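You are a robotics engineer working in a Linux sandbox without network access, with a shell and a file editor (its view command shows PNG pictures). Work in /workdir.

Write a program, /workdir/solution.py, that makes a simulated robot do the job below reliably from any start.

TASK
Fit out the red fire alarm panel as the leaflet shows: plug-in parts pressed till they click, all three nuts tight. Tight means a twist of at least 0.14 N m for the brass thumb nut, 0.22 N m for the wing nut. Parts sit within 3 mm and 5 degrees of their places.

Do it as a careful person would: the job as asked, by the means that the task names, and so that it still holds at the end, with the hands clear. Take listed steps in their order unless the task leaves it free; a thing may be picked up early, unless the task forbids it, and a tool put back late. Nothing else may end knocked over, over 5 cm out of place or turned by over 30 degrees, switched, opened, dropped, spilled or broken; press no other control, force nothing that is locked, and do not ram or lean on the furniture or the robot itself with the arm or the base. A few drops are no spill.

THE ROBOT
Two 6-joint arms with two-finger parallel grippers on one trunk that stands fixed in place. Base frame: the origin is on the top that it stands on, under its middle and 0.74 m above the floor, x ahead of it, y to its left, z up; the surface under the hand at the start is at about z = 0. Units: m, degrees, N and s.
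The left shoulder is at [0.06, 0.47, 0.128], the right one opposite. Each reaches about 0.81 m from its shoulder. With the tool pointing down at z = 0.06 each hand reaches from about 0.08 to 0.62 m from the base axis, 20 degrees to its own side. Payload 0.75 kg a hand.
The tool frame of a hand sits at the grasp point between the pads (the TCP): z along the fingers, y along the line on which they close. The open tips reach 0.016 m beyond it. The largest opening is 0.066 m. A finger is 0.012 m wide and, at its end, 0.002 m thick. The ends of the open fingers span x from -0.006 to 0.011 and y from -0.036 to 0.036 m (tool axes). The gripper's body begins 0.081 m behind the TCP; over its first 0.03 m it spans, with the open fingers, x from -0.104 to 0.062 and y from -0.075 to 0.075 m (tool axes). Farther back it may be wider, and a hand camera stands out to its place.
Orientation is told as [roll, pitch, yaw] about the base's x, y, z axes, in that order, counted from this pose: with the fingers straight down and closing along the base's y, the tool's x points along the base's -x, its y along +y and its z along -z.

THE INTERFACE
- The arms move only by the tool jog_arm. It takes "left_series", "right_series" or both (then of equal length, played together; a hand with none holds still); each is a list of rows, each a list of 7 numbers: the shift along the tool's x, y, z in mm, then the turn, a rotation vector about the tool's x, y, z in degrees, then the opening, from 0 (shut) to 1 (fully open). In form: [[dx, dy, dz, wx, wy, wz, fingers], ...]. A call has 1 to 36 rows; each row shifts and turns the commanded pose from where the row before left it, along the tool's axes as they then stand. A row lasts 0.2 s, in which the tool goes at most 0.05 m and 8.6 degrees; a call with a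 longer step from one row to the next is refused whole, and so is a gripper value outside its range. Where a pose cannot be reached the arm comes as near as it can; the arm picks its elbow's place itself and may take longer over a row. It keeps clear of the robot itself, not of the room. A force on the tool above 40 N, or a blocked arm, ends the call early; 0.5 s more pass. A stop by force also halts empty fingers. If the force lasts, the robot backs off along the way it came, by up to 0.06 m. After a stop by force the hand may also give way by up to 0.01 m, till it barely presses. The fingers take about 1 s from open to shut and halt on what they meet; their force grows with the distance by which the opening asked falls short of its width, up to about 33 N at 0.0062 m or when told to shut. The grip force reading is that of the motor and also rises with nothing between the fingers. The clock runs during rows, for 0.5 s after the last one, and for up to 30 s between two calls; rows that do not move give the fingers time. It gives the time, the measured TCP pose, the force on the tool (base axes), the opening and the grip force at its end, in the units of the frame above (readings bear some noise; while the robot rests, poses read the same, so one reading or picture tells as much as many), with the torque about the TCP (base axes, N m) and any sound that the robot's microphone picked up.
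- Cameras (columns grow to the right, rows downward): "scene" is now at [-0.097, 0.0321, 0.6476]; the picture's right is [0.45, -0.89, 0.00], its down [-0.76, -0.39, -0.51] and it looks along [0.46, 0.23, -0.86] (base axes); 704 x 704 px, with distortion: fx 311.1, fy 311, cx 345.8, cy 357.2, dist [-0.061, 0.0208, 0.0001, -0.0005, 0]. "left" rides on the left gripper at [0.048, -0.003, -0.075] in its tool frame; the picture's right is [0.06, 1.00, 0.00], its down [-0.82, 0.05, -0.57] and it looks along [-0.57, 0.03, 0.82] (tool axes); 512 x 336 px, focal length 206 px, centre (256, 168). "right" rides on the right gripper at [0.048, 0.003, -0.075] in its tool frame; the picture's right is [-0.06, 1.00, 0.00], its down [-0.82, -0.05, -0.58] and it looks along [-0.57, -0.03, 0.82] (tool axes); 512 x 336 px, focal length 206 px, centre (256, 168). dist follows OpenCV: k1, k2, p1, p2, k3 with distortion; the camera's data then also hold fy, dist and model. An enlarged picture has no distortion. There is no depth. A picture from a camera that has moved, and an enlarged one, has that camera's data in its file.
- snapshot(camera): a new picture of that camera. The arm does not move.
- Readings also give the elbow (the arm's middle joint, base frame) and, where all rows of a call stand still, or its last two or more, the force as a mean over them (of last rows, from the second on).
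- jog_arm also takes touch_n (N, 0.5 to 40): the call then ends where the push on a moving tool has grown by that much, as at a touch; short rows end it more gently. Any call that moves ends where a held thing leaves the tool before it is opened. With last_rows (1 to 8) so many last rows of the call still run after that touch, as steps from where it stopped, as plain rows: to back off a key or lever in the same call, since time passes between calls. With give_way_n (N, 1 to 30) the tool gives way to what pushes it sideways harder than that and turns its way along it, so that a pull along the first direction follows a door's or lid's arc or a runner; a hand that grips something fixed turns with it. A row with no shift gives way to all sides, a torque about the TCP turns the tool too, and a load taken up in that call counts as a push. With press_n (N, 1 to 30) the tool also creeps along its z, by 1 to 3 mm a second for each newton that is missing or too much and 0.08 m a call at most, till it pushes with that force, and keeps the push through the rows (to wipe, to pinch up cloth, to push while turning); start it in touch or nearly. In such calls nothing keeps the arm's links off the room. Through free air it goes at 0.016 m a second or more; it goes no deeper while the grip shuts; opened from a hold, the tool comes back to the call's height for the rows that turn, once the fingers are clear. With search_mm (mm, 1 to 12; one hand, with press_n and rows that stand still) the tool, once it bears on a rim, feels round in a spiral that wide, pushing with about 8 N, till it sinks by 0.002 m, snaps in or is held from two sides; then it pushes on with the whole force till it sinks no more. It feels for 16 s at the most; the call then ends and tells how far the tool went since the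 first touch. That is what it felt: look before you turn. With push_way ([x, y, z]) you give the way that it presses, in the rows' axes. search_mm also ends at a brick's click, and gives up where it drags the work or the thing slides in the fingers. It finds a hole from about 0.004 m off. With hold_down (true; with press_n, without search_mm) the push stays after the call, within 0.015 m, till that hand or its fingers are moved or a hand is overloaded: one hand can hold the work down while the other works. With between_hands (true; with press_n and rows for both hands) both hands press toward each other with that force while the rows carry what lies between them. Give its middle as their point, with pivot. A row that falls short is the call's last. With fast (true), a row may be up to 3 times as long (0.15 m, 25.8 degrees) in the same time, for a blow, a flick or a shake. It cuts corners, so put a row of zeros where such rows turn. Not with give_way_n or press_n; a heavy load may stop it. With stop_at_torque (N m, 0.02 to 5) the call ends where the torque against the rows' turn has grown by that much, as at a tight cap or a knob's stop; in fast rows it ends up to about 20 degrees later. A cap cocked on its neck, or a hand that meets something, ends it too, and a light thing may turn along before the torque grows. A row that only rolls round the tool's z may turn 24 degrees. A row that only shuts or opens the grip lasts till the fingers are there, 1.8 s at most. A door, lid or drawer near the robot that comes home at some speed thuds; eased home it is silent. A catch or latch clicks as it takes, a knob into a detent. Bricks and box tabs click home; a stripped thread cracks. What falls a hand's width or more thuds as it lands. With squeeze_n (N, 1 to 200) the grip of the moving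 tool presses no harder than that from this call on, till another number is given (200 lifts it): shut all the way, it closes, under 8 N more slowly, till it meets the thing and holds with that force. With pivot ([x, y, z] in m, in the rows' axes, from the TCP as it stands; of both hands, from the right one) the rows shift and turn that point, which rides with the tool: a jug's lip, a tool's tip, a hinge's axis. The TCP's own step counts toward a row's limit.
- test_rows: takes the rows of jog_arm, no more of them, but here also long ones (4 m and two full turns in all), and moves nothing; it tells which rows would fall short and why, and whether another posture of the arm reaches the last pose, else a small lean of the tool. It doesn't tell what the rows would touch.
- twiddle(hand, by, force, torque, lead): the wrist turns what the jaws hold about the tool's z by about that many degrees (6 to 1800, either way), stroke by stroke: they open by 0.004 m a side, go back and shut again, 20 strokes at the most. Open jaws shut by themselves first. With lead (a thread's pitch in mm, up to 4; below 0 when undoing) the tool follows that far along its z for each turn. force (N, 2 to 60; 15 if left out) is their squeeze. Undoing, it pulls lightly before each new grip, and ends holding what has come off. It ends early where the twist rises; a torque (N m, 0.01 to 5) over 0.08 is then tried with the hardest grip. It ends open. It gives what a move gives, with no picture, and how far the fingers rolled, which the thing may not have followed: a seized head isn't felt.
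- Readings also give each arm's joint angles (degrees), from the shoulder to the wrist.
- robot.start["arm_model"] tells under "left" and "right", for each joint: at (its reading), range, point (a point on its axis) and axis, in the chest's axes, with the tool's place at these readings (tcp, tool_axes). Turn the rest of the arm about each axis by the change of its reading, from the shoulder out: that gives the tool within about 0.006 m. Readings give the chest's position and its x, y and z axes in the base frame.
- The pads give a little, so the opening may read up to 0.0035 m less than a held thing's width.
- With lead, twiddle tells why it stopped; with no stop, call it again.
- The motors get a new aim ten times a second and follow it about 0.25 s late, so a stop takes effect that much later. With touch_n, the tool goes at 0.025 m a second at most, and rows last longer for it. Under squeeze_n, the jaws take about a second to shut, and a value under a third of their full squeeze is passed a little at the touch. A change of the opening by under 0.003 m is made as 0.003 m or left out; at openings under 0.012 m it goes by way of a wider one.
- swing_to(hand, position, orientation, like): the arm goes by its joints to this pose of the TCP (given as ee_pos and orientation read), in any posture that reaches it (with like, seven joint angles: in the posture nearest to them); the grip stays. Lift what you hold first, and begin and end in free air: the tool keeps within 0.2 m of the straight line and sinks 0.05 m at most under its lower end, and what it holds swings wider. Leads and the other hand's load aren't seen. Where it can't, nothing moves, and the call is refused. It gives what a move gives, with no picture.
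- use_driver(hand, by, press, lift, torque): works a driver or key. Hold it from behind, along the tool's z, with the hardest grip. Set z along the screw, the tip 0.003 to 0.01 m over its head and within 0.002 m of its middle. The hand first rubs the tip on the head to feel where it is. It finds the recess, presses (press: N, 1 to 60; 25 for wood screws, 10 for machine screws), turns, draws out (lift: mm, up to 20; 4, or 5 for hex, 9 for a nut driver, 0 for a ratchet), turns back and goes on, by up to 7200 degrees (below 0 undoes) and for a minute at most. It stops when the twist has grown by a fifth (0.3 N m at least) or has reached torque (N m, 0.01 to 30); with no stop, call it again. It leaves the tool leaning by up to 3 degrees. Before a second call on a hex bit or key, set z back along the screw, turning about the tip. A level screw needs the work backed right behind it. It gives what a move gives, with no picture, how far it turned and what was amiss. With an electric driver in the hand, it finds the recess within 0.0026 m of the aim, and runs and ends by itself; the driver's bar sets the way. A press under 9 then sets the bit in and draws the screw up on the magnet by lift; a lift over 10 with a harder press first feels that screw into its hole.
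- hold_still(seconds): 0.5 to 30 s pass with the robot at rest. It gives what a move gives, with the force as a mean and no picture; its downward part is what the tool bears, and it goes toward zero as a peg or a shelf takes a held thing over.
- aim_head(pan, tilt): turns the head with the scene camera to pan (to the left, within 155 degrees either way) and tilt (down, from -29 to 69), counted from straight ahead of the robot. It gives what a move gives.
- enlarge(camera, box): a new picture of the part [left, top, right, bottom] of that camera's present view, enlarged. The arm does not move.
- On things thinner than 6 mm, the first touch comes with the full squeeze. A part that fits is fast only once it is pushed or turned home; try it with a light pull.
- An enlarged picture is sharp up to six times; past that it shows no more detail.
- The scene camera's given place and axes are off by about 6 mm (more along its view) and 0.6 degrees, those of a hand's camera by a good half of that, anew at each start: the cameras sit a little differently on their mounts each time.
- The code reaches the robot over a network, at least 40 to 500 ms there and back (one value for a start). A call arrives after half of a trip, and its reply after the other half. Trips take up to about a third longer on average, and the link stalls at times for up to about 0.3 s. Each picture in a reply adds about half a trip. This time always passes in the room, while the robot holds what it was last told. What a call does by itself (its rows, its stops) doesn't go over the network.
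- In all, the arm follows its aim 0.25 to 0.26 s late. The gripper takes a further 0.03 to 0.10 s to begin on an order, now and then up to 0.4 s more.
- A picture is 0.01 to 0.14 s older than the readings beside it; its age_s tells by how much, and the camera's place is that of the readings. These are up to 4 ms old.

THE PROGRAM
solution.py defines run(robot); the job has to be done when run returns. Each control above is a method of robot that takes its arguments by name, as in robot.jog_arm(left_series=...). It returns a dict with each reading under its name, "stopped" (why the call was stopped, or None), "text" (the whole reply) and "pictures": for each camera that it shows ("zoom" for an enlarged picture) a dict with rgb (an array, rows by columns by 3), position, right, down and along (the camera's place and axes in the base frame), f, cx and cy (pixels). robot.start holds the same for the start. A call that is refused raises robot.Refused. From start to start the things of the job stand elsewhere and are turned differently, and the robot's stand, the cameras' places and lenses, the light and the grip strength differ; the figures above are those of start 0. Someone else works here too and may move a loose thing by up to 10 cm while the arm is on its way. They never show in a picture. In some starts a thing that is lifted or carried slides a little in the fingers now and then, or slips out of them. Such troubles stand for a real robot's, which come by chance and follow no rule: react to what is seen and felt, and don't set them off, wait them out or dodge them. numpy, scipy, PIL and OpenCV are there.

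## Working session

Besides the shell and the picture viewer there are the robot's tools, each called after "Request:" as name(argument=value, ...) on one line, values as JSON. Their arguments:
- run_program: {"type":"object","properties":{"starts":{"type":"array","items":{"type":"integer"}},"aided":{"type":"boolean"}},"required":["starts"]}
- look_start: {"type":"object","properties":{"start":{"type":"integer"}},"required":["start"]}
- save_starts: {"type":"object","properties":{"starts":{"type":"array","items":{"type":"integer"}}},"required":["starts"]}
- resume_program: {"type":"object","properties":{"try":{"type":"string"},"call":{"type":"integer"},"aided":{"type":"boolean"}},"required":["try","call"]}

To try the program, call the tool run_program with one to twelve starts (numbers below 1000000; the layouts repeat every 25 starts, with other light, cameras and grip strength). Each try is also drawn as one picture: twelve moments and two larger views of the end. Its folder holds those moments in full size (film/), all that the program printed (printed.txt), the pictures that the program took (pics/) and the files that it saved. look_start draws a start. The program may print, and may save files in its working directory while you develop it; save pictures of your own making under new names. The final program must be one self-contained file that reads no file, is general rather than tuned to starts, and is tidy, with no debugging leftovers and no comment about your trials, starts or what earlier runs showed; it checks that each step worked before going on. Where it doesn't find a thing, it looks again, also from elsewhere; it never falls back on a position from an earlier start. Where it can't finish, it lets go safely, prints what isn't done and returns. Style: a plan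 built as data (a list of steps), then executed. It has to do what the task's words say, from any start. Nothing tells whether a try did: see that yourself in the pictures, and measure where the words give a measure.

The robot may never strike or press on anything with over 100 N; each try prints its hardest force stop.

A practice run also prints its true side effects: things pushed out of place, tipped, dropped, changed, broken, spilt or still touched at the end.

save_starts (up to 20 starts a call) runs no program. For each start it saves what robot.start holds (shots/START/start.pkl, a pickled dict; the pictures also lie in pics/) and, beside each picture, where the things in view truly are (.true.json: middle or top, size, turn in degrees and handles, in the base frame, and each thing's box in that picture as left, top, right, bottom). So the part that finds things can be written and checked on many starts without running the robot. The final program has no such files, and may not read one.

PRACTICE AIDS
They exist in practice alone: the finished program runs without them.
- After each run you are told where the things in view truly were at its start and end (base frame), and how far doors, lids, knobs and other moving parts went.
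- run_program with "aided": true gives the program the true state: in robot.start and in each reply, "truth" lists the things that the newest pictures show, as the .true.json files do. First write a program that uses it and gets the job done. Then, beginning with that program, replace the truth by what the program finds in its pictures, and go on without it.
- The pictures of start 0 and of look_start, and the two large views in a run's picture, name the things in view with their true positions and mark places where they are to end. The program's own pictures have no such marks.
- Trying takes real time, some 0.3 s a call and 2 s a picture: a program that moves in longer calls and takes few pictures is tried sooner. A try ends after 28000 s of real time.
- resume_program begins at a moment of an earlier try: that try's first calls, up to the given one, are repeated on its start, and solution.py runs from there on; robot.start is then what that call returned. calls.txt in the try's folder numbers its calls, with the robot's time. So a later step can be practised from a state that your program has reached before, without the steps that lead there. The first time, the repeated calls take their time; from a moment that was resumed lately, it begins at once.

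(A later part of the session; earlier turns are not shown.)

Request:
run_program(starts=[62,70,66,64,65,49,68,69,50,63,67,52])

```text
start 62: the program ran to its end; ended at 724 s after 457 calls; force stops 0; side effects: none; picture: runs/024_start62/film.png
truly, at the start (base frame, m): red panel case middle [0.354, 0.3, 0.042], turned -88.0 degrees; main circuit board middle [0.161, 0.636, 0.027], turned 5.0 degrees; standby battery middle [0.393, 0.608, 0.031], turned 93.0 degrees; standby battery middle [0.534, 0.687, 0.031], turned -43.0 degrees; power supply middle [0.56, 0.568, 0.023], turned 45.0 degrees; yellow battery strap middle [0.505, 0.28, 0.006], turned -90.0 degrees; orange terminal plug middle [0.152, -0.067, 0.007], turned -128.0 degrees; blue terminal plug middle [0.12, 0.315, 0.007], turned 30.0 degrees; yellow terminal plug middle [0.324, -0.099, 0.013], turned 101.0 degrees; white terminal plug middle [0.24, -0.181, 0.007], turned -112.0 degrees; blue zone card middle [0.42, 0.063, 0.026], turned -90.0 degrees; blue zone card middle [0.42, 0.011, 0.026], turned -90.0 degrees; grey relay middle [0.33, -0.199, 0.008], turned -35.0 degrees; grey relay middle [0.349, -0.026, 0.014], turned -161.0 degrees; red fuse carrier middle [0.164, 0.095, 0.005], turned 31.0 degrees; red fuse carrier middle [0.376, 0.111, 0.005], turned -18.0 degrees
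truly, at the end (base frame, m): red panel case middle [0.355, 0.3, 0.042], turned -88.0 degrees; main circuit board middle [0.161, 0.636, 0.027], turned 5.0 degrees; standby battery middle [0.289, 0.385, 0.037], turned -88.0 degrees; standby battery middle [0.293, 0.274, 0.037], turned -88.0 degrees; power supply middle [0.56, 0.568, 0.023], turned 45.0 degrees; yellow battery strap middle [0.291, 0.33, 0.065], turned 92.0 degrees; orange terminal plug middle [0.152, -0.067, 0.007], turned -128.0 degrees; blue terminal plug middle [0.12, 0.315, 0.007], turned 30.0 degrees; yellow terminal plug middle [0.324, -0.099, 0.013], turned 101.0 degrees; white terminal plug middle [0.24, -0.181, 0.007], turned -112.0 degrees; blue zone card middle [0.42, 0.063, 0.026], turned -90.0 degrees; blue zone card middle [0.42, 0.011, 0.026], turned -90.0 degrees; grey relay middle [0.33, -0.199, 0.008], turned -35.0 degrees; grey relay middle [0.349, -0.026, 0.014], turned -161.0 degrees; red fuse carrier middle [0.164, 0.095, 0.005], turned 31.0 degrees; red fuse carrier middle [0.376, 0.111, 0.005], turned -18.0 degrees
Mishap: the right arm was stopped: stopped in row 6 (right hand): the held thing left the tool; the commanded pose is now the measured one.
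Mishap: the wing nut is not in the fingers.
cpu 47 s, 279 MB

start 70: the program ran to its end; ended at 600 s after 453 calls; force stops 0; side effects: none; picture: runs/024_start70/film.png
truly, at the start (base frame, m): red panel case middle [0.337, 0.087, 0.042], turned -88.0 degrees; main circuit board middle [0.239, 0.411, 0.029], turned -88.0 degrees; standby battery middle [0.38, 0.573, 0.031], turned -98.0 degrees; standby battery middle [0.549, 0.418, 0.031], turned 132.0 degrees; power supply middle [0.424, 0.37, 0.023], turned 14.0 degrees; yellow battery strap middle [0.492, 0.156, 0.006], turned -85.0 degrees; orange terminal plug middle [0.237, -0.354, 0.007], turned -58.0 degrees; blue terminal plug middle [0.171, 0.21, 0.007], turned -18.0 degrees; yellow terminal plug middle [0.413, -0.32, 0.013], turned -106.0 degrees; white terminal plug middle [0.138, 0.121, 0.007], turned -1.0 degrees; blue zone card middle [0.42, -0.137, 0.026], turned -90.0 degrees; blue zone card middle [0.42, -0.189, 0.026], turned -90.0 degrees; grey relay middle [0.121, 0.061, 0.008], turned -94.0 degrees; grey relay middle [0.468, -0.286, 0.014], turned 29.0 degrees; red fuse carrier middle [0.387, -0.256, 0.011], turned 51.0 degrees; red fuse carrier middle [0.215, -0.156, 0.011], turned -69.0 degrees
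truly, at the end (base frame, m): red panel case middle [0.337, 0.087, 0.042], turned -88.0 degrees; main circuit board middle [0.239, 0.411, 0.029], turned -88.0 degrees; standby battery middle [0.275, 0.063, 0.037], turned -88.0 degrees; standby battery middle [0.271, 0.171, 0.037], turned 92.0 degrees; power supply middle [0.424, 0.37, 0.023], turned 14.0 degrees; yellow battery strap middle [0.274, 0.118, 0.065], turned -88.0 degrees; orange terminal plug middle [0.237, -0.354, 0.007], turned -58.0 degrees; blue terminal plug middle [0.171, 0.21, 0.007], turned -18.0 degrees; yellow terminal plug middle [0.414, -0.32, 0.013], turned -106.0 degrees; white terminal plug middle [0.138, 0.121, 0.007], turned -1.0 degrees; blue zone card middle [0.42, -0.136, 0.026], turned -90.0 degrees; blue zone card middle [0.42, -0.188, 0.026], turned -90.0 degrees; grey relay middle [0.102, -0.014, 0.008], turned -95.0 degrees; grey relay middle [0.468, -0.286, 0.014], turned 29.0 degrees; red fuse carrier middle [0.387, -0.255, 0.011], turned 51.0 degrees; red fuse carrier middle [0.216, -0.156, 0.011], turned -69.0 degrees
Mishap: the fingers missed the wing nut.
cpu 53 s, 277 MB

start 66: the program ran to its end; ended at 716 s after 482 calls; force stops 0; side effects: none; picture: runs/024_start66/film.png
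truly, at the start (base frame, m): red panel case middle [0.342, 0.082, 0.042], turned -92.0 degrees; main circuit board middle [0.332, 0.452, 0.025], turned -176.0 degrees; standby battery middle [0.592, 0.479, 0.031], turned 109.0 degrees; standby battery middle [0.502, 0.342, 0.031], turned 2.0 degrees; power supply middle [0.373, 0.349, 0.023], turned 106.0 degrees; yellow battery strap middle [0.493, 0.085, 0.006], turned -90.0 degrees; orange terminal plug middle [0.498, -0.068, 0.007], turned 7.0 degrees; blue terminal plug middle [0.307, -0.17, 0.013], turned -78.0 degrees; yellow terminal plug middle [0.517, -0.307, 0.007], turned -166.0 degrees; white terminal plug middle [0.119, -0.014, 0.007], turned -8.0 degrees; blue zone card middle [0.42, -0.137, 0.026], turned -90.0 degrees; blue zone card middle [0.42, -0.189, 0.026], turned -90.0 degrees; grey relay middle [0.472, -0.179, 0.014], turned -13.0 degrees; grey relay middle [0.136, 0.036, 0.008], turned -164.0 degrees; red fuse carrier middle [0.478, -0.213, 0.011], turned -17.0 degrees; red fuse carrier middle [0.217, -0.209, 0.011], turned 131.0 degrees
truly, at the end (base frame, m): red panel case middle [0.342, 0.082, 0.042], turned -92.0 degrees; main circuit board middle [0.332, 0.452, 0.025], turned -176.0 degrees; standby battery middle [0.279, 0.061, 0.037], turned 88.0 degrees; standby battery middle [0.283, 0.171, 0.037], turned -92.0 degrees; power supply middle [0.373, 0.349, 0.023], turned 106.0 degrees; yellow battery strap middle [0.282, 0.117, 0.065], turned -92.0 degrees; orange terminal plug middle [0.498, -0.068, 0.007], turned 7.0 degrees; blue terminal plug middle [0.307, -0.17, 0.013], turned -78.0 degrees; yellow terminal plug middle [0.517, -0.307, 0.007], turned -166.0 degrees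; white terminal plug middle [0.119, -0.014, 0.007], turned -8.0 degrees; blue zone card middle [0.42, -0.137, 0.026], turned -90.0 degrees; blue zone card middle [0.42, -0.189, 0.026], turned -90.0 degrees; grey relay middle [0.472, -0.179, 0.014], turned -13.0 degrees; grey relay middle [0.136, 0.036, 0.008], turned -164.0 degrees; red fuse carrier middle [0.478, -0.213, 0.011], turned -17.0 degrees; red fuse carrier middle [0.217, -0.209, 0.011], turned 131.0 degrees
cpu 58 s, 294 MB

start 64: the program ran to its end; ended at 737 s after 451 calls; force stops 0; side effects: none; picture: runs/024_start64/film.png
truly, at the start (base frame, m): red panel case middle [0.245, 0.089, 0.042], turned 2.0 degrees; main circuit board middle [0.248, 0.498, 0.029], turned -109.0 degrees; standby battery middle [0.491, 0.578, 0.031], turned 40.0 degrees; standby battery middle [0.399, 0.458, 0.031], turned -50.0 degrees; power supply middle [0.162, 0.313, 0.023], turned -45.0 degrees; yellow battery strap middle [0.442, 0.295, 0.006], turned -12.0 degrees; orange terminal plug middle [0.072, -0.232, 0.007], turned 63.0 degrees; blue terminal plug middle [0.346, -0.248, 0.013], turned 49.0 degrees; yellow terminal plug middle [0.135, -0.092, 0.007], turned 146.0 degrees; white terminal plug middle [0.497, -0.007, 0.007], turned -61.0 degrees; blue zone card middle [0.42, -0.087, 0.026], turned -90.0 degrees; blue zone card middle [0.42, -0.139, 0.026], turned -90.0 degrees; grey relay middle [0.442, 0.011, 0.008], turned 97.0 degrees; grey relay middle [0.338, -0.171, 0.014], turned 176.0 degrees; red fuse carrier middle [0.541, -0.153, 0.005], turned 71.0 degrees; red fuse carrier middle [0.289, -0.138, 0.011], turned 160.0 degrees
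truly, at the end (base frame, m): red panel case middle [0.245, 0.089, 0.042], turned 2.0 degrees; main circuit board middle [0.248, 0.498, 0.029], turned -109.0 degrees; standby battery middle [0.16, 0.023, 0.037], turned 2.0 degrees; standby battery middle [0.271, 0.028, 0.037], turned -177.0 degrees; power supply middle [0.162, 0.313, 0.023], turned -45.0 degrees; yellow battery strap middle [0.216, 0.025, 0.065], turned 2.0 degrees; orange terminal plug middle [0.072, -0.232, 0.007], turned 63.0 degrees; blue terminal plug middle [0.346, -0.248, 0.013], turned 49.0 degrees; yellow terminal plug middle [0.135, -0.092, 0.007], turned 146.0 degrees; white terminal plug middle [0.497, -0.007, 0.007], turned -61.0 degrees; blue zone card middle [0.42, -0.087, 0.026], turned -90.0 degrees; blue zone card middle [0.42, -0.139, 0.026], turned -90.0 degrees; grey relay middle [0.442, 0.011, 0.008], turned 97.0 degrees; grey relay middle [0.338, -0.171, 0.014], turned 178.0 degrees; red fuse carrier middle [0.541, -0.153, 0.005], turned 71.0 degrees; red fuse carrier middle [0.289, -0.138, 0.011], turned 160.0 degrees
Mishap: the fingers missed the wing nut.
Mishap: the wing nut is not where it was.
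cpu 49 s, 286 MB

start 65: the program ran to its end; ended at 751 s after 468 calls; force stops 0; side effects: none; picture: runs/024_start65/film.png
truly, at the start (base frame, m): red panel case middle [0.3, 0.03, 0.042], turned -90.0 degrees; main circuit board middle [0.02, 0.21, 0.023], turned 61.0 degrees; standby battery middle [0.582, 0.315, 0.031], turned -132.0 degrees; standby battery middle [0.47, 0.354, 0.031], turned -139.0 degrees; power supply middle [0.327, 0.261, 0.023], turned 64.0 degrees; yellow battery strap middle [0.451, 0.113, 0.006], turned -91.0 degrees; orange terminal plug middle [0.457, -0.035, 0.007], turned -139.0 degrees; blue terminal plug middle [0.322, -0.357, 0.013], turned 166.0 degrees; yellow terminal plug middle [0.083, -0.23, 0.007], turned -134.0 degrees; white terminal plug middle [0.095, -0.35, 0.007], turned -141.0 degrees; blue zone card middle [0.373, -0.184, 0.026], turned -90.0 degrees; blue zone card middle [0.373, -0.236, 0.026], turned -90.0 degrees; grey relay middle [0.127, 0.048, 0.008], turned 138.0 degrees; grey relay middle [0.535, -0.22, 0.008], turned -24.0 degrees; red fuse carrier middle [0.071, -0.136, 0.005], turned -180.0 degrees; red fuse carrier middle [0.185, -0.413, 0.005], turned 161.0 degrees
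truly, at the end (base frame, m): red panel case middle [0.3, 0.03, 0.042], turned -90.0 degrees; main circuit board middle [0.02, 0.21, 0.023], turned 61.0 degrees; standby battery middle [0.237, 0.007, 0.037], turned 90.0 degrees; standby battery middle [0.238, 0.117, 0.037], turned -90.0 degrees; power supply middle [0.327, 0.261, 0.023], turned 64.0 degrees; yellow battery strap middle [0.238, 0.062, 0.065], turned -90.0 degrees; orange terminal plug middle [0.457, -0.035, 0.007], turned -139.0 degrees; blue terminal plug middle [0.322, -0.357, 0.013], turned 166.0 degrees; yellow terminal plug middle [0.083, -0.23, 0.007], turned -134.0 degrees; white terminal plug middle [0.095, -0.35, 0.007], turned -141.0 degrees; blue zone card middle [0.373, -0.184, 0.026], turned -90.0 degrees; blue zone card middle [0.373, -0.236, 0.026], turned -90.0 degrees; grey relay middle [0.127, 0.048, 0.008], turned 138.0 degrees; grey relay middle [0.535, -0.22, 0.008], turned -24.0 degrees; red fuse carrier middle [0.071, -0.136, 0.005], turned -180.0 degrees; red fuse carrier middle [0.185, -0.413, 0.005], turned 161.0 degrees
Mishap: the left arm was stopped: stopped in row 6 (left hand): the held thing left the tool; the commanded pose is now the measured one.
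Mishap: the right arm was stopped: stopped in row 3 (right hand): the held thing left the tool; the commanded pose is now the measured one.
cpu 51 s, 290 MB

start 49: the program ran to its end; ended at 626 s after 453 calls; force stops 0; side effects: none; picture: runs/024_start49/film.png
truly, at the start (base frame, m): red panel case middle [0.275, -0.018, 0.042], turned -91.0 degrees; main circuit board middle [0.233, 0.288, 0.029], turned -101.0 degrees; standby battery middle [0.514, 0.4, 0.031], turned 90.0 degrees; standby battery middle [0.413, 0.324, 0.031], turned -40.0 degrees; power supply middle [0.473, 0.152, 0.023], turned -39.0 degrees; yellow battery strap middle [0.458, -0.095, 0.006], turned -118.0 degrees; orange terminal plug middle [0.45, -0.317, 0.013], turned -84.0 degrees; blue terminal plug middle [0.165, -0.383, 0.007], turned 15.0 degrees; yellow terminal plug middle [0.4, -0.417, 0.013], turned -7.0 degrees; white terminal plug middle [0.518, -0.299, 0.007], turned -89.0 degrees; blue zone card middle [0.42, -0.237, 0.026], turned -90.0 degrees; blue zone card middle [0.42, -0.289, 0.026], turned -90.0 degrees; grey relay middle [0.099, -0.232, 0.008], turned -48.0 degrees; grey relay middle [0.454, -0.432, 0.011], turned -90.0 degrees; red fuse carrier middle [0.081, -0.347, 0.005], turned -158.0 degrees; red fuse carrier middle [0.616, -0.332, 0.005], turned -66.0 degrees
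truly, at the end (base frame, m): red panel case middle [0.276, -0.019, 0.042], turned -91.0 degrees; main circuit board middle [0.233, 0.288, 0.029], turned -101.0 degrees; standby battery middle [0.214, -0.042, 0.037], turned 89.0 degrees; standby battery middle [0.214, 0.069, 0.037], turned -91.0 degrees; power supply middle [0.473, 0.152, 0.023], turned -39.0 degrees; yellow battery strap middle [0.214, 0.015, 0.065], turned -91.0 degrees; orange terminal plug middle [0.45, -0.318, 0.013], turned -84.0 degrees; blue terminal plug middle [0.165, -0.383, 0.007], turned 15.0 degrees; yellow terminal plug middle [0.4, -0.418, 0.013], turned -7.0 degrees; white terminal plug middle [0.518, -0.299, 0.007], turned -89.0 degrees; blue zone card middle [0.419, -0.237, 0.026], turned -90.0 degrees; blue zone card middle [0.419, -0.29, 0.026], turned -90.0 degrees; grey relay middle [0.099, -0.232, 0.008], turned -48.0 degrees; grey relay middle [0.454, -0.433, 0.011], turned -90.0 degrees; red fuse carrier middle [0.081, -0.347, 0.005], turned -158.0 degrees; red fuse carrier middle [0.616, -0.332, 0.005], turned -66.0 degrees
Mishap: the fingers missed the wing nut.
Mishap: the wing nut is not where it was.
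cpu 49 s, 282 MB

start 68: the program ran to its end; ended at 948 s after 495 calls; force stops 0; side effects: none; picture: runs/024_start68/film.png
truly, at the start (base frame, m): red panel case middle [0.35, -0.02, 0.042], turned -90.0 degrees; main circuit board middle [0.049, 0.219, 0.023], turned -50.0 degrees; standby battery middle [0.402, 0.295, 0.031], turned 27.0 degrees; standby battery middle [0.59, 0.403, 0.031], turned 68.0 degrees; power supply middle [0.315, 0.202, 0.023], turned 22.0 degrees; yellow battery strap middle [0.508, -0.042, 0.006], turned -86.0 degrees; orange terminal plug middle [0.38, -0.3, 0.013], turned -174.0 degrees; blue terminal plug middle [0.163, -0.141, 0.007], turned 7.0 degrees; yellow terminal plug middle [0.507, -0.181, 0.007], turned -66.0 degrees; white terminal plug middle [0.373, -0.254, 0.013], turned -145.0 degrees; blue zone card middle [0.441, -0.223, 0.026], turned -88.0 degrees; blue zone card middle [0.443, -0.275, 0.026], turned -88.0 degrees; grey relay middle [0.352, -0.46, 0.008], turned -78.0 degrees; grey relay middle [0.19, 0.052, 0.008], turned -124.0 degrees; red fuse carrier middle [0.393, -0.445, 0.005], turned -99.0 degrees; red fuse carrier middle [0.2, -0.218, 0.005], turned 133.0 degrees
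truly, at the end (base frame, m): red panel case middle [0.35, -0.02, 0.042], turned -90.0 degrees; main circuit board middle [0.049, 0.219, 0.023], turned -50.0 degrees; standby battery middle [0.287, -0.043, 0.037], turned -90.0 degrees; standby battery middle [0.288, 0.067, 0.037], turned -90.0 degrees; power supply middle [0.315, 0.202, 0.023], turned 22.0 degrees; yellow battery strap middle [0.288, 0.013, 0.065], turned -91.0 degrees; orange terminal plug middle [0.38, -0.3, 0.013], turned -174.0 degrees; blue terminal plug middle [0.163, -0.141, 0.007], turned 7.0 degrees; yellow terminal plug middle [0.507, -0.181, 0.007], turned -66.0 degrees; white terminal plug middle [0.373, -0.254, 0.013], turned -145.0 degrees; blue zone card middle [0.441, -0.223, 0.026], turned -88.0 degrees; blue zone card middle [0.443, -0.275, 0.026], turned -88.0 degrees; grey relay middle [0.352, -0.46, 0.008], turned -78.0 degrees; grey relay middle [0.19, 0.052, 0.008], turned -124.0 degrees; red fuse carrier middle [0.393, -0.445, 0.005], turned -99.0 degrees; red fuse carrier middle [0.2, -0.218, 0.005], turned 133.0 degrees
Mishap: no way to handle the battery.
Mishap: no way to handle the battery.
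cpu 73 s, 296 MB

start 69: the program ran to its end; ended at 607 s after 346 calls; force stops 0; side effects: none; picture: runs/024_start69/film.png
truly, at the start (base frame, m): red panel case middle [0.35, 0.38, 0.042], turned -90.0 degrees; main circuit board middle [0.217, 0.746, 0.028], turned 116.0 degrees; standby battery middle [0.422, 0.611, 0.031], turned 87.0 degrees; standby battery middle [0.475, 0.765, 0.031], turned -73.0 degrees; power supply middle [0.169, 0.286, 0.023], turned 143.0 degrees; yellow battery strap middle [0.505, 0.38, 0.006], turned -90.0 degrees; orange terminal plug middle [0.474, 0.179, 0.013], turned 120.0 degrees; blue terminal plug middle [0.154, 0.151, 0.007], turned -23.0 degrees; yellow terminal plug middle [0.392, 0.001, 0.013], turned 172.0 degrees; white terminal plug middle [0.4, 0.058, 0.013], turned -22.0 degrees; blue zone card middle [0.421, 0.172, 0.026], turned -92.0 degrees; blue zone card middle [0.42, 0.12, 0.026], turned -92.0 degrees; grey relay middle [0.465, 0.116, 0.014], turned -172.0 degrees; grey relay middle [0.272, 0.186, 0.014], turned 18.0 degrees; red fuse carrier middle [0.543, 0.112, 0.005], turned -6.0 degrees; red fuse carrier middle [0.354, 0.194, 0.011], turned 66.0 degrees
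truly, at the end (base frame, m): red panel case middle [0.35, 0.38, 0.042], turned -90.0 degrees; standby battery middle [0.288, 0.467, 0.037], turned 90.0 degrees; standby battery middle [0.288, 0.358, 0.037], turned 90.0 degrees; power supply middle [0.169, 0.286, 0.023], turned 143.0 degrees; yellow battery strap middle [0.288, 0.413, 0.065], turned 89.0 degrees; orange terminal plug middle [0.474, 0.179, 0.013], turned 120.0 degrees; blue terminal plug middle [0.154, 0.151, 0.007], turned -23.0 degrees; yellow terminal plug middle [0.392, 0.001, 0.013], turned 172.0 degrees; white terminal plug middle [0.4, 0.058, 0.013], turned -22.0 degrees; blue zone card middle [0.421, 0.172, 0.026], turned -92.0 degrees; blue zone card middle [0.42, 0.12, 0.026], turned -92.0 degrees; grey relay middle [0.465, 0.116, 0.014], turned -172.0 degrees; grey relay middle [0.272, 0.186, 0.014], turned 18.0 degrees; red fuse carrier middle [0.543, 0.112, 0.005], turned -6.0 degrees; red fuse carrier middle [0.354, 0.194, 0.011], turned 66.0 degrees; round buzzer middle [0.094, 0.173, 0.008], turned -95.0 degrees
cpu 36 s, 281 MB

start 50: the program ran to its end; ended at 600 s after 446 calls; force stops 0; side effects: none; picture: runs/024_start50/film.png
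truly, at the start (base frame, m): red panel case middle [0.341, 0.292, 0.042], turned -89.0 degrees; main circuit board middle [0.233, 0.691, 0.028], turned -173.0 degrees; standby battery middle [0.483, 0.623, 0.031], turned -10.0 degrees; standby battery middle [0.517, 0.556, 0.031], turned -175.0 degrees; power supply middle [0.405, 0.517, 0.023], turned 86.0 degrees; yellow battery strap middle [0.492, 0.301, 0.006], turned -94.0 degrees; orange terminal plug middle [0.37, -0.095, 0.013], turned 48.0 degrees; blue terminal plug middle [0.502, 0.175, 0.007], turned 25.0 degrees; yellow terminal plug middle [0.136, 0.18, 0.007], turned -18.0 degrees; white terminal plug middle [0.211, 0.02, 0.013], turned -11.0 degrees; blue zone card middle [0.42, 0.063, 0.026], turned -90.0 degrees; blue zone card middle [0.42, 0.011, 0.026], turned -90.0 degrees; grey relay middle [0.275, 0.037, 0.014], turned 6.0 degrees; grey relay middle [0.419, -0.055, 0.014], turned -125.0 degrees; red fuse carrier middle [0.335, 0.099, 0.009], turned -27.0 degrees; red fuse carrier middle [0.347, -0.166, 0.005], turned -9.0 degrees
truly, at the end (base frame, m): red panel case middle [0.341, 0.292, 0.042], turned -89.0 degrees; standby battery middle [0.277, 0.378, 0.037], turned -88.0 degrees; standby battery middle [0.28, 0.267, 0.037], turned 91.0 degrees; power supply middle [0.405, 0.517, 0.023], turned 86.0 degrees; yellow battery strap middle [0.278, 0.322, 0.065], turned 91.0 degrees; orange terminal plug middle [0.37, -0.095, 0.013], turned 48.0 degrees; blue terminal plug middle [0.502, 0.175, 0.007], turned 25.0 degrees; yellow terminal plug middle [0.136, 0.18, 0.007], turned -18.0 degrees; white terminal plug middle [0.211, 0.02, 0.013], turned -11.0 degrees; blue zone card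 middle [0.42, 0.063, 0.026], turned -90.0 degrees; blue zone card middle [0.42, 0.011, 0.026], turned -90.0 degrees; grey relay middle [0.275, 0.037, 0.014], turned 6.0 degrees; grey relay middle [0.419, -0.055, 0.014], turned -125.0 degrees; red fuse carrier middle [0.335, 0.099, 0.009], turned -27.0 degrees; red fuse carrier middle [0.347, -0.166, 0.005], turned -9.0 degrees; round buzzer middle [0.37, 0.008, 0.014], turned 47.0 degrees
cpu 42 s, 291 MB

start 63: the program ran to its end; ended at 658 s after 434 calls; force stops 0; side effects: none; picture: runs/024_start63/film.png
truly, at the start (base frame, m): red panel case middle [0.35, 0.03, 0.042], turned -90.0 degrees; main circuit board middle [0.304, 0.379, 0.027], turned 28.0 degrees; standby battery middle [0.556, 0.411, 0.031], turned -104.0 degrees; standby battery middle [0.477, 0.446, 0.031], turned 82.0 degrees; power supply middle [0.166, 0.038, 0.023], turned 54.0 degrees; yellow battery strap middle [0.502, 0.062, 0.006], turned -90.0 degrees; orange terminal plug middle [0.189, -0.463, 0.007], turned 98.0 degrees; blue terminal plug middle [0.129, -0.218, 0.007], turned -97.0 degrees; yellow terminal plug middle [0.157, -0.116, 0.007], turned 126.0 degrees; white terminal plug middle [0.206, -0.081, 0.007], turned -8.0 degrees; blue zone card middle [0.42, -0.187, 0.026], turned -90.0 degrees; blue zone card middle [0.42, -0.239, 0.026], turned -90.0 degrees; grey relay middle [0.218, -0.145, 0.011], turned 103.0 degrees; grey relay middle [0.246, -0.388, 0.011], turned -87.0 degrees; red fuse carrier middle [0.503, -0.181, 0.005], turned -57.0 degrees; red fuse carrier middle [0.43, -0.358, 0.011], turned 1.0 degrees
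truly, at the end (base frame, m): red panel case middle [0.35, 0.03, 0.042], turned -90.0 degrees; main circuit board middle [0.304, 0.379, 0.027], turned 28.0 degrees; standby battery middle [0.288, 0.007, 0.037], turned -89.0 degrees; standby battery middle [0.288, 0.117, 0.037], turned 90.0 degrees; power supply middle [0.166, 0.038, 0.023], turned 54.0 degrees; yellow battery strap middle [0.288, 0.061, 0.065], turned -90.0 degrees; orange terminal plug middle [0.189, -0.463, 0.007], turned 98.0 degrees; blue terminal plug middle [0.129, -0.218, 0.007], turned -97.0 degrees; yellow terminal plug middle [0.157, -0.116, 0.007], turned 126.0 degrees; white terminal plug middle [0.206, -0.081, 0.007], turned -8.0 degrees; blue zone card middle [0.42, -0.187, 0.026], turned -90.0 degrees; blue zone card middle [0.42, -0.239, 0.026], turned -90.0 degrees; grey relay middle [0.218, -0.145, 0.011], turned 103.0 degrees; grey relay middle [0.246, -0.388, 0.011], turned -87.0 degrees; red fuse carrier middle [0.503, -0.181, 0.005], turned -57.0 degrees; red fuse carrier middle [0.43, -0.358, 0.011], turned 1.0 degrees
cpu 52 s, 298 MB

start 67: the program ran to its end; ended at 893 s after 532 calls; force stops 0; side effects: none; picture: runs/024_start67/film.png
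truly, at the start (base frame, m): red panel case middle [0.35, -0.02, 0.042], turned -90.0 degrees; main circuit board middle [0.174, 0.243, 0.028], turned 5.0 degrees; standby battery middle [0.377, 0.421, 0.031], turned -100.0 degrees; standby battery middle [0.564, 0.388, 0.031], turned -66.0 degrees; power supply middle [0.491, 0.274, 0.023], turned 144.0 degrees; yellow battery strap middle [0.505, -0.02, 0.006], turned -90.0 degrees; orange terminal plug middle [0.47, -0.4, 0.013], turned -166.0 degrees; blue terminal plug middle [0.594, -0.265, 0.007], turned -67.0 degrees; yellow terminal plug middle [0.356, -0.504, 0.007], turned 90.0 degrees; white terminal plug middle [0.425, -0.364, 0.013], turned -82.0 degrees; blue zone card middle [0.42, -0.237, 0.026], turned -90.0 degrees; blue zone card middle [0.42, -0.289, 0.026], turned -90.0 degrees; grey relay middle [0.192, -0.092, 0.008], turned 126.0 degrees; grey relay middle [0.127, -0.017, 0.008], turned -168.0 degrees; red fuse carrier middle [0.158, -0.238, 0.005], turned -101.0 degrees; red fuse carrier middle [0.492, -0.144, 0.005], turned -148.0 degrees
truly, at the end (base frame, m): red panel case middle [0.35, -0.02, 0.042], turned -90.0 degrees; main circuit board middle [0.174, 0.243, 0.028], turned 5.0 degrees; standby battery middle [0.288, -0.043, 0.037], turned -90.0 degrees; standby battery middle [0.288, 0.067, 0.037], turned -90.0 degrees; power supply middle [0.491, 0.274, 0.023], turned 144.0 degrees; yellow battery strap middle [0.287, 0.011, 0.065], turned -90.0 degrees; orange terminal plug middle [0.47, -0.4, 0.013], turned -166.0 degrees; blue terminal plug middle [0.594, -0.265, 0.007], turned -67.0 degrees; yellow terminal plug middle [0.356, -0.504, 0.007], turned 90.0 degrees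; white terminal plug middle [0.425, -0.364, 0.013], turned -82.0 degrees; blue zone card middle [0.42, -0.237, 0.026], turned -90.0 degrees; blue zone card middle [0.42, -0.289, 0.026], turned -90.0 degrees; grey relay middle [0.192, -0.092, 0.008], turned 126.0 degrees; grey relay middle [0.127, -0.017, 0.008], turned -168.0 degrees; red fuse carrier middle [0.158, -0.238, 0.005], turned -101.0 degrees; red fuse carrier middle [0.492, -0.144, 0.005], turned -148.0 degrees
Mishap: the battery is not in its seat.
cpu 63 s, 285 MB

start 52: the program ran to its end; ended at 925 s after 595 calls; force stops 0; side effects: none; picture: runs/024_start52/film.png
truly, at the start (base frame, m): red panel case middle [0.336, 0.189, 0.042], turned -92.0 degrees; main circuit board middle [0.252, 0.566, 0.027], turned -93.0 degrees; standby battery middle [0.46, 0.545, 0.031], turned 85.0 degrees; standby battery middle [0.389, 0.448, 0.031], turned -96.0 degrees; power supply middle [0.163, 0.221, 0.023], turned -8.0 degrees; yellow battery strap middle [0.495, 0.218, 0.006], turned -88.0 degrees; orange terminal plug middle [0.51, -0.067, 0.007], turned 88.0 degrees; blue terminal plug middle [0.126, -0.152, 0.012], turned -138.0 degrees; yellow terminal plug middle [0.225, -0.096, 0.013], turned -63.0 degrees; white terminal plug middle [0.166, 0.094, 0.007], turned -169.0 degrees; blue zone card middle [0.342, -0.034, 0.026], turned -91.0 degrees; blue zone card middle [0.341, -0.086, 0.026], turned -91.0 degrees; grey relay middle [0.444, -0.077, 0.008], turned -15.0 degrees; grey relay middle [0.489, 0.094, 0.008], turned -36.0 degrees; red fuse carrier middle [0.489, 0.035, 0.005], turned -74.0 degrees; red fuse carrier middle [0.25, -0.052, 0.011], turned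 -17.0 degrees
truly, at the end (base frame, m): red panel case middle [0.336, 0.189, 0.042], turned -92.0 degrees; main circuit board middle [0.252, 0.566, 0.027], turned -93.0 degrees; standby battery middle [0.277, 0.278, 0.037], turned -92.0 degrees; standby battery middle [0.273, 0.169, 0.037], turned -92.0 degrees; power supply middle [0.163, 0.221, 0.023], turned -8.0 degrees; yellow battery strap middle [0.275, 0.223, 0.065], turned -93.0 degrees; orange terminal plug middle [0.51, -0.067, 0.007], turned 88.0 degrees; blue terminal plug middle [0.126, -0.152, 0.012], turned -139.0 degrees; yellow terminal plug middle [0.225, -0.096, 0.013], turned -63.0 degrees; white terminal plug middle [0.166, 0.094, 0.007], turned -169.0 degrees; blue zone card middle [0.342, -0.034, 0.026], turned -91.0 degrees; blue zone card middle [0.341, -0.086, 0.026], turned -91.0 degrees; grey relay middle [0.444, -0.077, 0.008], turned -15.0 degrees; grey relay middle [0.489, 0.094, 0.008], turned -36.0 degrees; red fuse carrier middle [0.489, 0.035, 0.005], turned -74.0 degrees; red fuse carrier middle [0.25, -0.052, 0.011], turned -17.0 degrees
Mishap: the left arm was stopped: stopped in row 7 (left hand): the held thing left the tool; the commanded pose is now the measured one.
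Mishap: the battery is not where it was.
Mishap: no way to handle the battery.
cpu 85 s, 288 MB
```

```bash
cd /workdir; for d in runs/024_*; do echo "== $d"; grep "TROUBLE\|FAILED\|stud\|entered\|felt\|route wing\|route disp\|HEARD" $d/trace.txt | cut -c1-150 | awk '/route wing/{if($0!=last)print;last=$0;next}{print}' | sed 's/ cpu.*//' | uniq | tail -22; grep "roll" $d/trace.txt | tail -2 | cut -c1-70; done
```

```text
== runs/024_start49
  entered h -0.5 tilt 1
  entered h -1.1 tilt 2
  stud #64 [(0.75, 48), (0.5, 48)] [ 0.3 -0.6  0.   0.   0.   0. ] off [-18.3 -35.2   2.8]
  entered h 0.8 tilt 13
 route wing nut r station  cost 10.4 w=35.5
 route wing nut r station  cost 10.1 w=35.5
TROUBLE the fingers missed the wing nut #73 [0.71, 0.66]
 route wing nut r station  cost 10.3 w=35.5
TROUBLE the wing nut is not where it was #75 [0.2, 0.21, 0.25, 0.15]
 route wing nut r station  cost 13.4 w=35.5
 route wing nut r station  cost 13.2 w=35.5
 route wing nut r station  cost 10.0 w=35.5
 route wing nut r seat  cost 3.4 w=15.0
 route wing nut r seat  cost 3.2 w=15.0
  stud #100 [] [ 0.5  0.5 -0.2 -0.1  0.1 -0. ] off [-20.    1.7  -3. ]
  entered h 7.1 tilt 2
   roll 1.5 q6=71.5 tw=0.37 lag=2.6 o=12.9 d=[-0.1 -0.   0. ] 
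   roll 1.5 q6=73.4 tw=0.38 lag=2.2 o=13.3 d=[-0.1  0.2 -0. ] 
== runs/024_start50
  entered h -1.1 tilt 16
  entered h -0.2 tilt 1
  stud #63 [(0.65, 47), (0.7, 47)] [ 2.6 -2.   0.   0.   0.   0. ] off [-17.8 -35.7   4.8]
   felt [ -3.3  -0.1 -15.4  -0.3  -0.2   0.1] ('stopped in row 2 (left hand): it sank and bears again, or is held from two sides; the commanded pose i
  entered h 0.8 tilt 14
 route wing nut l seat  cost inf w=35.5
 route wing nut r station askew cost 39.8 w=34.0
 route wing nut r station askew cost 15.8 w=12.0
 route wing nut l seat  cost 11.5 w=35.5
 route wing nut r station  cost 16.9 w=35.5
 route wing nut r station  cost 13.1 w=35.5
 route wing nut l seat  cost 9.1 w=35.5
 route wing nut l seat  cost 8.9 w=35.5
 route wing nut l seat  cost 8.8 w=35.5
  stud #85 [(0.9, 12), (0.41, 12)] [-0.4  0.4  0.   0.   0.   0. ] off [-20.9  -1.6  -0.5]
  entered h 6.2 tilt 1
   roll 1.5 q6=110.3 tw=0.37 lag=2.6 o=13.2 d=[-0. -0. -0.] 
   roll 1.5 q6=112.1 tw=0.34 lag=2.3 o=13.2 d=[-0.1  0.1  0. ] 
== runs/024_start52
 route display r station  cost 8.8 w=48
 route display r station  cost 5.2 w=48
 route display l seat  cost 1.5 w=48
 route display l seat  cost 0.8 w=48
  entered h 0.9 tilt 15
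   HEARD [('heard', 'snap')] 215.8
TROUBLE the left arm was stopped: stopped in row 7 (left hand): the held thing left the tool; the commanded pose is now the measured one #56 [0.85]
  entered h -0.5 tilt 13
TROUBLE the battery is not where it was #72 [0.25, 0.24, 0.23, 0.35]
TROUBLE no way to handle the battery #78 [0.31, 0.42, 0.42, 0.3]
  entered h -0.6 tilt 45
  stud #107 [(0.79, 43), (0.67, 42)] [-0.1  1.   0.   0.   0.   0. ] off [-19.5  35.4   1.2]
  entered h 1.7 tilt 2
 route wing nut l seat  cost inf w=35.5
 route wing nut r station  cost 16.9 w=35.5
 route wing nut r station  cost 3.9 w=35.5
 route wing nut l station  cost 19.1 w=35.5
 route wing nut l station  cost 19.6 w=35.5
 route wing nut l station  cost 13.5 w=35.5
 route wing nut l seat  cost 9.0 w=35.5
  stud #132 [] [ 0.8  0.1 -0.8 -0.  -0.1 -0.2] off [-19.9   1.2   0.5]
  entered h 6.7 tilt 1
   roll 1.5 q6=97.4 tw=0.36 lag=2.0 o=13.5 d=[-0.1  0.  -0. ] 
   roll 1.5 q6=98.5 tw=0.44 lag=2.4 o=13.5 d=[0. 0. 0.] 
== runs/024_start62
  entered h -1.6 tilt 14
  entered h -0.5 tilt 0
  stud #63 [(0.83, 26), (0.11, 23)] [ 0.2 -1.7  0.   0.   0.   0. ] off [33.3 21.7  0.1]
  entered h 0.8 tilt 1
 route wing nut l seat  cost inf w=35.5
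 route wing nut r station askew cost 27.7 w=36.0
TROUBLE the right arm was stopped: stopped in row 6 (right hand): the held thing left the tool; the commanded pose is now the measured one #71 [0.63, 
 route wing nut l seat  cost inf w=35.5
 route wing nut r station askew cost 27.1 w=38.0
TROUBLE the wing nut is not in the fingers #78 [0.62, 0.62, 0.62, 0.57]
 route wing nut r station  cost 14.6 w=35.5
 route wing nut r station  cost 15.2 w=35.5
 route wing nut r station  cost 11.8 w=35.5
 route wing nut l seat  cost 8.8 w=35.5
 route wing nut l seat  cost 8.6 w=35.5
 route wing nut l seat  cost 9.2 w=35.5
  stud #93 [(0.89, 12), (0.33, 12)] [-0.5  0.4  0.   0.   0.   0. ] off [-19.7  -1.7   0.1]
  entered h 6.0 tilt 1
   roll 1.5 q6=114.3 tw=0.34 lag=2.2 o=13.4 d=[ 0.1  0.  -0.2] 
   roll 1.5 q6=115.8 tw=0.40 lag=2.3 o=13.8 d=[-0.   0.1 -0. ] 
== runs/024_start63
  entered h -0.2 tilt 1
  entered h -0.3 tilt 1
  stud #66 [] [-0.2  0.4 -0.6 -0.1 -0.1 -0. ] off [-17.6  34.    4.4]
  entered h 1.1 tilt 16
 route wing nut r station  cost 26.6 w=35.5
 route wing nut r station  cost 12.9 w=35.5
 route wing nut r station  cost 12.2 w=35.5
 route wing nut r station  cost 7.1 w=35.5
 route wing nut r station  cost 7.0 w=35.5
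 route wing nut r station  cost 6.6 w=35.5
 route wing nut l seat  cost 3.0 w=15.0
 route wing nut l seat  cost 2.9 w=15.0
 route wing nut l seat  cost 2.8 w=15.0
  stud #91 [] [ 0.3 -0.1  0.4 -0.   0.2 -0. ] off [-18.3   0.6   2.5]
  entered h 6.1 tilt 1
   roll 1.5 q6=65.0 tw=0.39 lag=2.2 o=13.2 d=[-0.1 -0.1  0. ] 
   roll 1.5 q6=66.2 tw=0.35 lag=2.4 o=13.2 d=[-0.2 -0.   0.1] 
== runs/024_start64
  entered h -1.2 tilt 1
  entered h -1.1 tilt 2
  stud #63 [(0.79, 48), (0.53, 48)] [-0.1 -0.3  0.   0.   0.   0. ] off [-22.3  35.2   2. ]
  entered h 0.8 tilt 1
 route wing nut r station  cost 13.3 w=35.5
 route wing nut r station  cost 12.6 w=35.5
TROUBLE the fingers missed the wing nut #71 [0.67, 0.64]
 route wing nut r station  cost 13.1 w=35.5
TROUBLE the wing nut is not where it was #73 [0.31, 0.13, 0.24, 0.21]
 route wing nut r station  cost 17.7 w=35.5
 route wing nut r station  cost 17.8 w=35.5
 route wing nut r station  cost 12.4 w=35.5
 route wing nut r seat  cost 8.2 w=35.5
 route wing nut r seat  cost 8.1 w=35.5
 route wing nut r seat  cost 10.2 w=35.5
  stud #95 [(0.5, 37), (0.25, 15)] [ 0.3 -0.9  0.   0.   0.   0. ] off [-10.3  17.5   0. ]
  entered h 6.7 tilt 2
   roll 1.5 q6=149.4 tw=0.38 lag=2.1 o=13.5 d=[-0.  0. -0.] 
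   roll 1.5 q6=150.7 tw=0.34 lag=2.4 o=13.5 d=[-0.   0.  -0.2] 
== runs/024_start65
TROUBLE the left arm was stopped: stopped in row 6 (left hand): the held thing left the tool; the commanded pose is now the measured one #43 [0.75, 0.
  entered h -1.0 tilt 1
  entered h -0.6 tilt 0
  stud #80 [(0.76, 48), (0.43, 47)] [0.1 0.3 0.  0.  0.  0. ] off [-20.   34.5   0.5]
  entered h 1.1 tilt 0
 route wing nut r station  cost 15.1 w=35.5
 route wing nut r station  cost 14.2 w=35.5
 route wing nut r station  cost 13.2 w=35.5
 route wing nut r seat  cost 9.9 w=35.5
 route wing nut r seat  cost 9.7 w=35.5
 route wing nut r seat  cost 9.6 w=35.5
TROUBLE the right arm was stopped: stopped in row 3 (right hand): the held thing left the tool; the commanded pose is now the measured one #95 []
 route wing nut r seat  cost 10.0 w=35.5
 route wing nut r seat  cost 9.7 w=35.5
 route wing nut r seat  cost 9.2 w=35.5
  stud #104 [(0.83, 44), (0.48, 43)] [-2.2 -0.4  0.   0.   0.   0. ] off [ -7.6 -18.6   3.6]
  entered h 4.8 tilt 30
   roll 1.5 q6=79.5 tw=0.36 lag=1.5 o=13.5 d=[-0.   0.1  0. ] 
   roll 1.5 q6=80.8 tw=0.37 lag=1.7 o=13.5 d=[-0.   0.1 -0. ] 
== runs/024_start66
  entered h -0.8 tilt 0
  entered h -0.3 tilt 1
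  stud #63 [(0.63, 48), (0.67, 48)] [2.4 2.3 0.  0.  0.  0. ] off [-18.8  36.8   5.9]
   felt [ -3.6   2.1 -15.9  -0.3   0.   -0.4] ('stopped in row 2 (left hand): it sank and bears again, or is held from two sides; the commanded pose i
  entered h 0.8 tilt 16
 route wing nut r station  cost 26.0 w=35.5
 route wing nut r station  cost 19.5 w=35.5
 route wing nut r station  cost 5.4 w=35.5
 route wing nut l station  cost 19.9 w=35.5
 route wing nut l station  cost 20.3 w=35.5
 route wing nut l station  cost 20.1 w=35.5
 route wing nut l station  cost 16.2 w=35.5
 route wing nut l station  cost 16.4 w=35.5
 route wing nut l station  cost 13.2 w=35.5
 route wing nut l seat  cost 8.3 w=35.5
 route wing nut l seat  cost 8.2 w=35.5
 route wing nut l seat  cost 9.2 w=35.5
  stud #92 [(0.86, 12), (0.27, 12)] [-0.6 -0.2  0.   0.   0.   0. ] off [-19.5   1.8   3.5]
  entered h 6.9 tilt 0
   roll 1.5 q6=81.7 tw=0.37 lag=2.1 o=13.2 d=[-0.1  0.2  0. ] 
   roll 1.5 q6=83.0 tw=0.34 lag=2.3 o=13.2 d=[-0.1  0.1  0. ] 
== runs/024_start67
  entered h 1.7 tilt 15
   HEARD [('heard', 'snap')] 213.0
  entered h -0.7 tilt 1
  entered h -0.6 tilt 16
TROUBLE the battery is not in its seat #65 [0.72]
  stud #74 [(0.93, 12), (0.4, 12)] [-0.2  1.2  0.   0.   0.   0. ] off [  0.3 -30.9   1.4]
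  entered h 0.4 tilt 15
 route wing nut l seat  cost inf w=35.5
 route wing nut r station  cost 19.1 w=35.5
 route wing nut r station  cost 33.0 w=35.5
 route wing nut l seat  cost inf w=35.5
 route wing nut r station  cost 17.9 w=35.5
 route wing nut r station  cost 27.3 w=35.5
 route wing nut r station  cost 20.9 w=35.5
 route wing nut r station  cost 15.7 w=35.5
 route wing nut r station  cost 16.3 w=35.5
 route wing nut r station  cost 13.0 w=35.5
 route wing nut r seat  cost 8.6 w=35.5
 route wing nut r seat  cost 8.4 w=35.5
 route wing nut r seat  cost 9.6 w=35.5
  stud #107 [] [ 0.4 -0.  -0.6 -0.1  0.   0. ] off [-19.3   1.8  -2.3]
  entered h 7.3 tilt 1
   roll 1.5 q6=83.4 tw=0.35 lag=2.7 o=13.9 d=[-0.1 -0.   0. ] 
   roll 1.5 q6=84.8 tw=0.40 lag=2.8 o=13.9 d=[-0.1 -0.   0. ] 
== runs/024_start68
  entered h -0.7 tilt 1
TROUBLE no way to handle the battery #50 [0.15, 0.23, 0.28, 0.4]
TROUBLE no way to handle the battery #62 [0.26, 0.16, 0.34, 0.44]
  entered h -0.7 tilt 14
  stud #87 [(0.81, 48), (0.68, 48)] [-0.4 -0.2  0.   0.   0.   0. ] off [-16.1  34.8  11. ]
  entered h 1.1 tilt 29
 route wing nut r station  cost 15.2 w=35.5
 route wing nut r station  cost 9.8 w=35.5
 route wing nut r station  cost 7.6 w=35.5
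 route wing nut r seat  cost 3.7 w=15.0
 route wing nut r seat  cost 3.5 w=15.0
 route wing nut r seat  cost 3.2 w=15.0
  stud #106 [] [ 0.4 -0.9  1.   0.   0.2  0.1] off [-9.8 16.9  0. ]
  entered h 7.6 tilt 0
   roll 1.5 q6=13.1 tw=0.40 lag=2.2 o=13.9 d=[-0.  -0.1  0. ] 
   roll 1.5 q6=14.2 tw=0.45 lag=2.7 o=13.9 d=[-0.2 -0.2  0.2] 
== runs/024_start69
  entered h -0.4 tilt 1
  entered h -1.2 tilt 16
  stud #63 [(0.83, 48), (0.43, 48)] [ 0.1 -1.   0.   0.   0.   0. ] off [-19.9 -34.8   0.8]
  entered h 0.4 tilt 1
 route wing nut l seat  cost 11.3 w=35.5
 route wing nut l seat  cost 11.0 w=35.5
 route wing nut l seat  cost 9.7 w=35.5
  stud #73 [(0.9, 12), (0.08, 12)] [0.3 0.1 0.  0.  0.  0. ] off [13.2  0.1 12.9]
  entered h 6.0 tilt 45
   roll 1.5 q6=113.4 tw=0.39 lag=2.3 o=13.3 d=[-0.1  0.  -0.1] 
   roll 1.5 q6=114.9 tw=0.42 lag=2.3 o=13.3 d=[0.  0.2 0. ] 
== runs/024_start70
  entered h -0.4 tilt 0
  entered h -0.3 tilt 0
  stud #73 [(0.75, 45), (0.61, 44)] [0.5 0.6 0.  0.  0.  0. ] off [-20.1  32.4   0.1]
  entered h 1.4 tilt 2
 route wing nut l seat  cost inf w=35.5
 route wing nut r station  cost 16.5 w=35.5
TROUBLE the fingers missed the wing nut #81 [0.62, 0.56]
 route wing nut l seat  cost inf w=35.5
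 route wing nut r station  cost 11.4 w=35.5
 route wing nut r station  cost 11.2 w=35.5
 route wing nut l seat  cost 8.3 w=35.5
 route wing nut l seat  cost 8.1 w=35.5
 route wing nut l seat  cost 9.9 w=35.5
  stud #93 [(0.82, 12), (0.34, 12)] [-0.2 -0.2  0.   0.   0.   0. ] off [-19.7   0.4   0.4]
  entered h 6.7 tilt 0
   roll 1.5 q6=151.7 tw=0.43 lag=2.3 o=13.0 d=[-0.  0. -0.] 
   roll 1.5 q6=153.5 tw=0.38 lag=2.0 o=13.0 d=[ 0. -0.  0.] 
```

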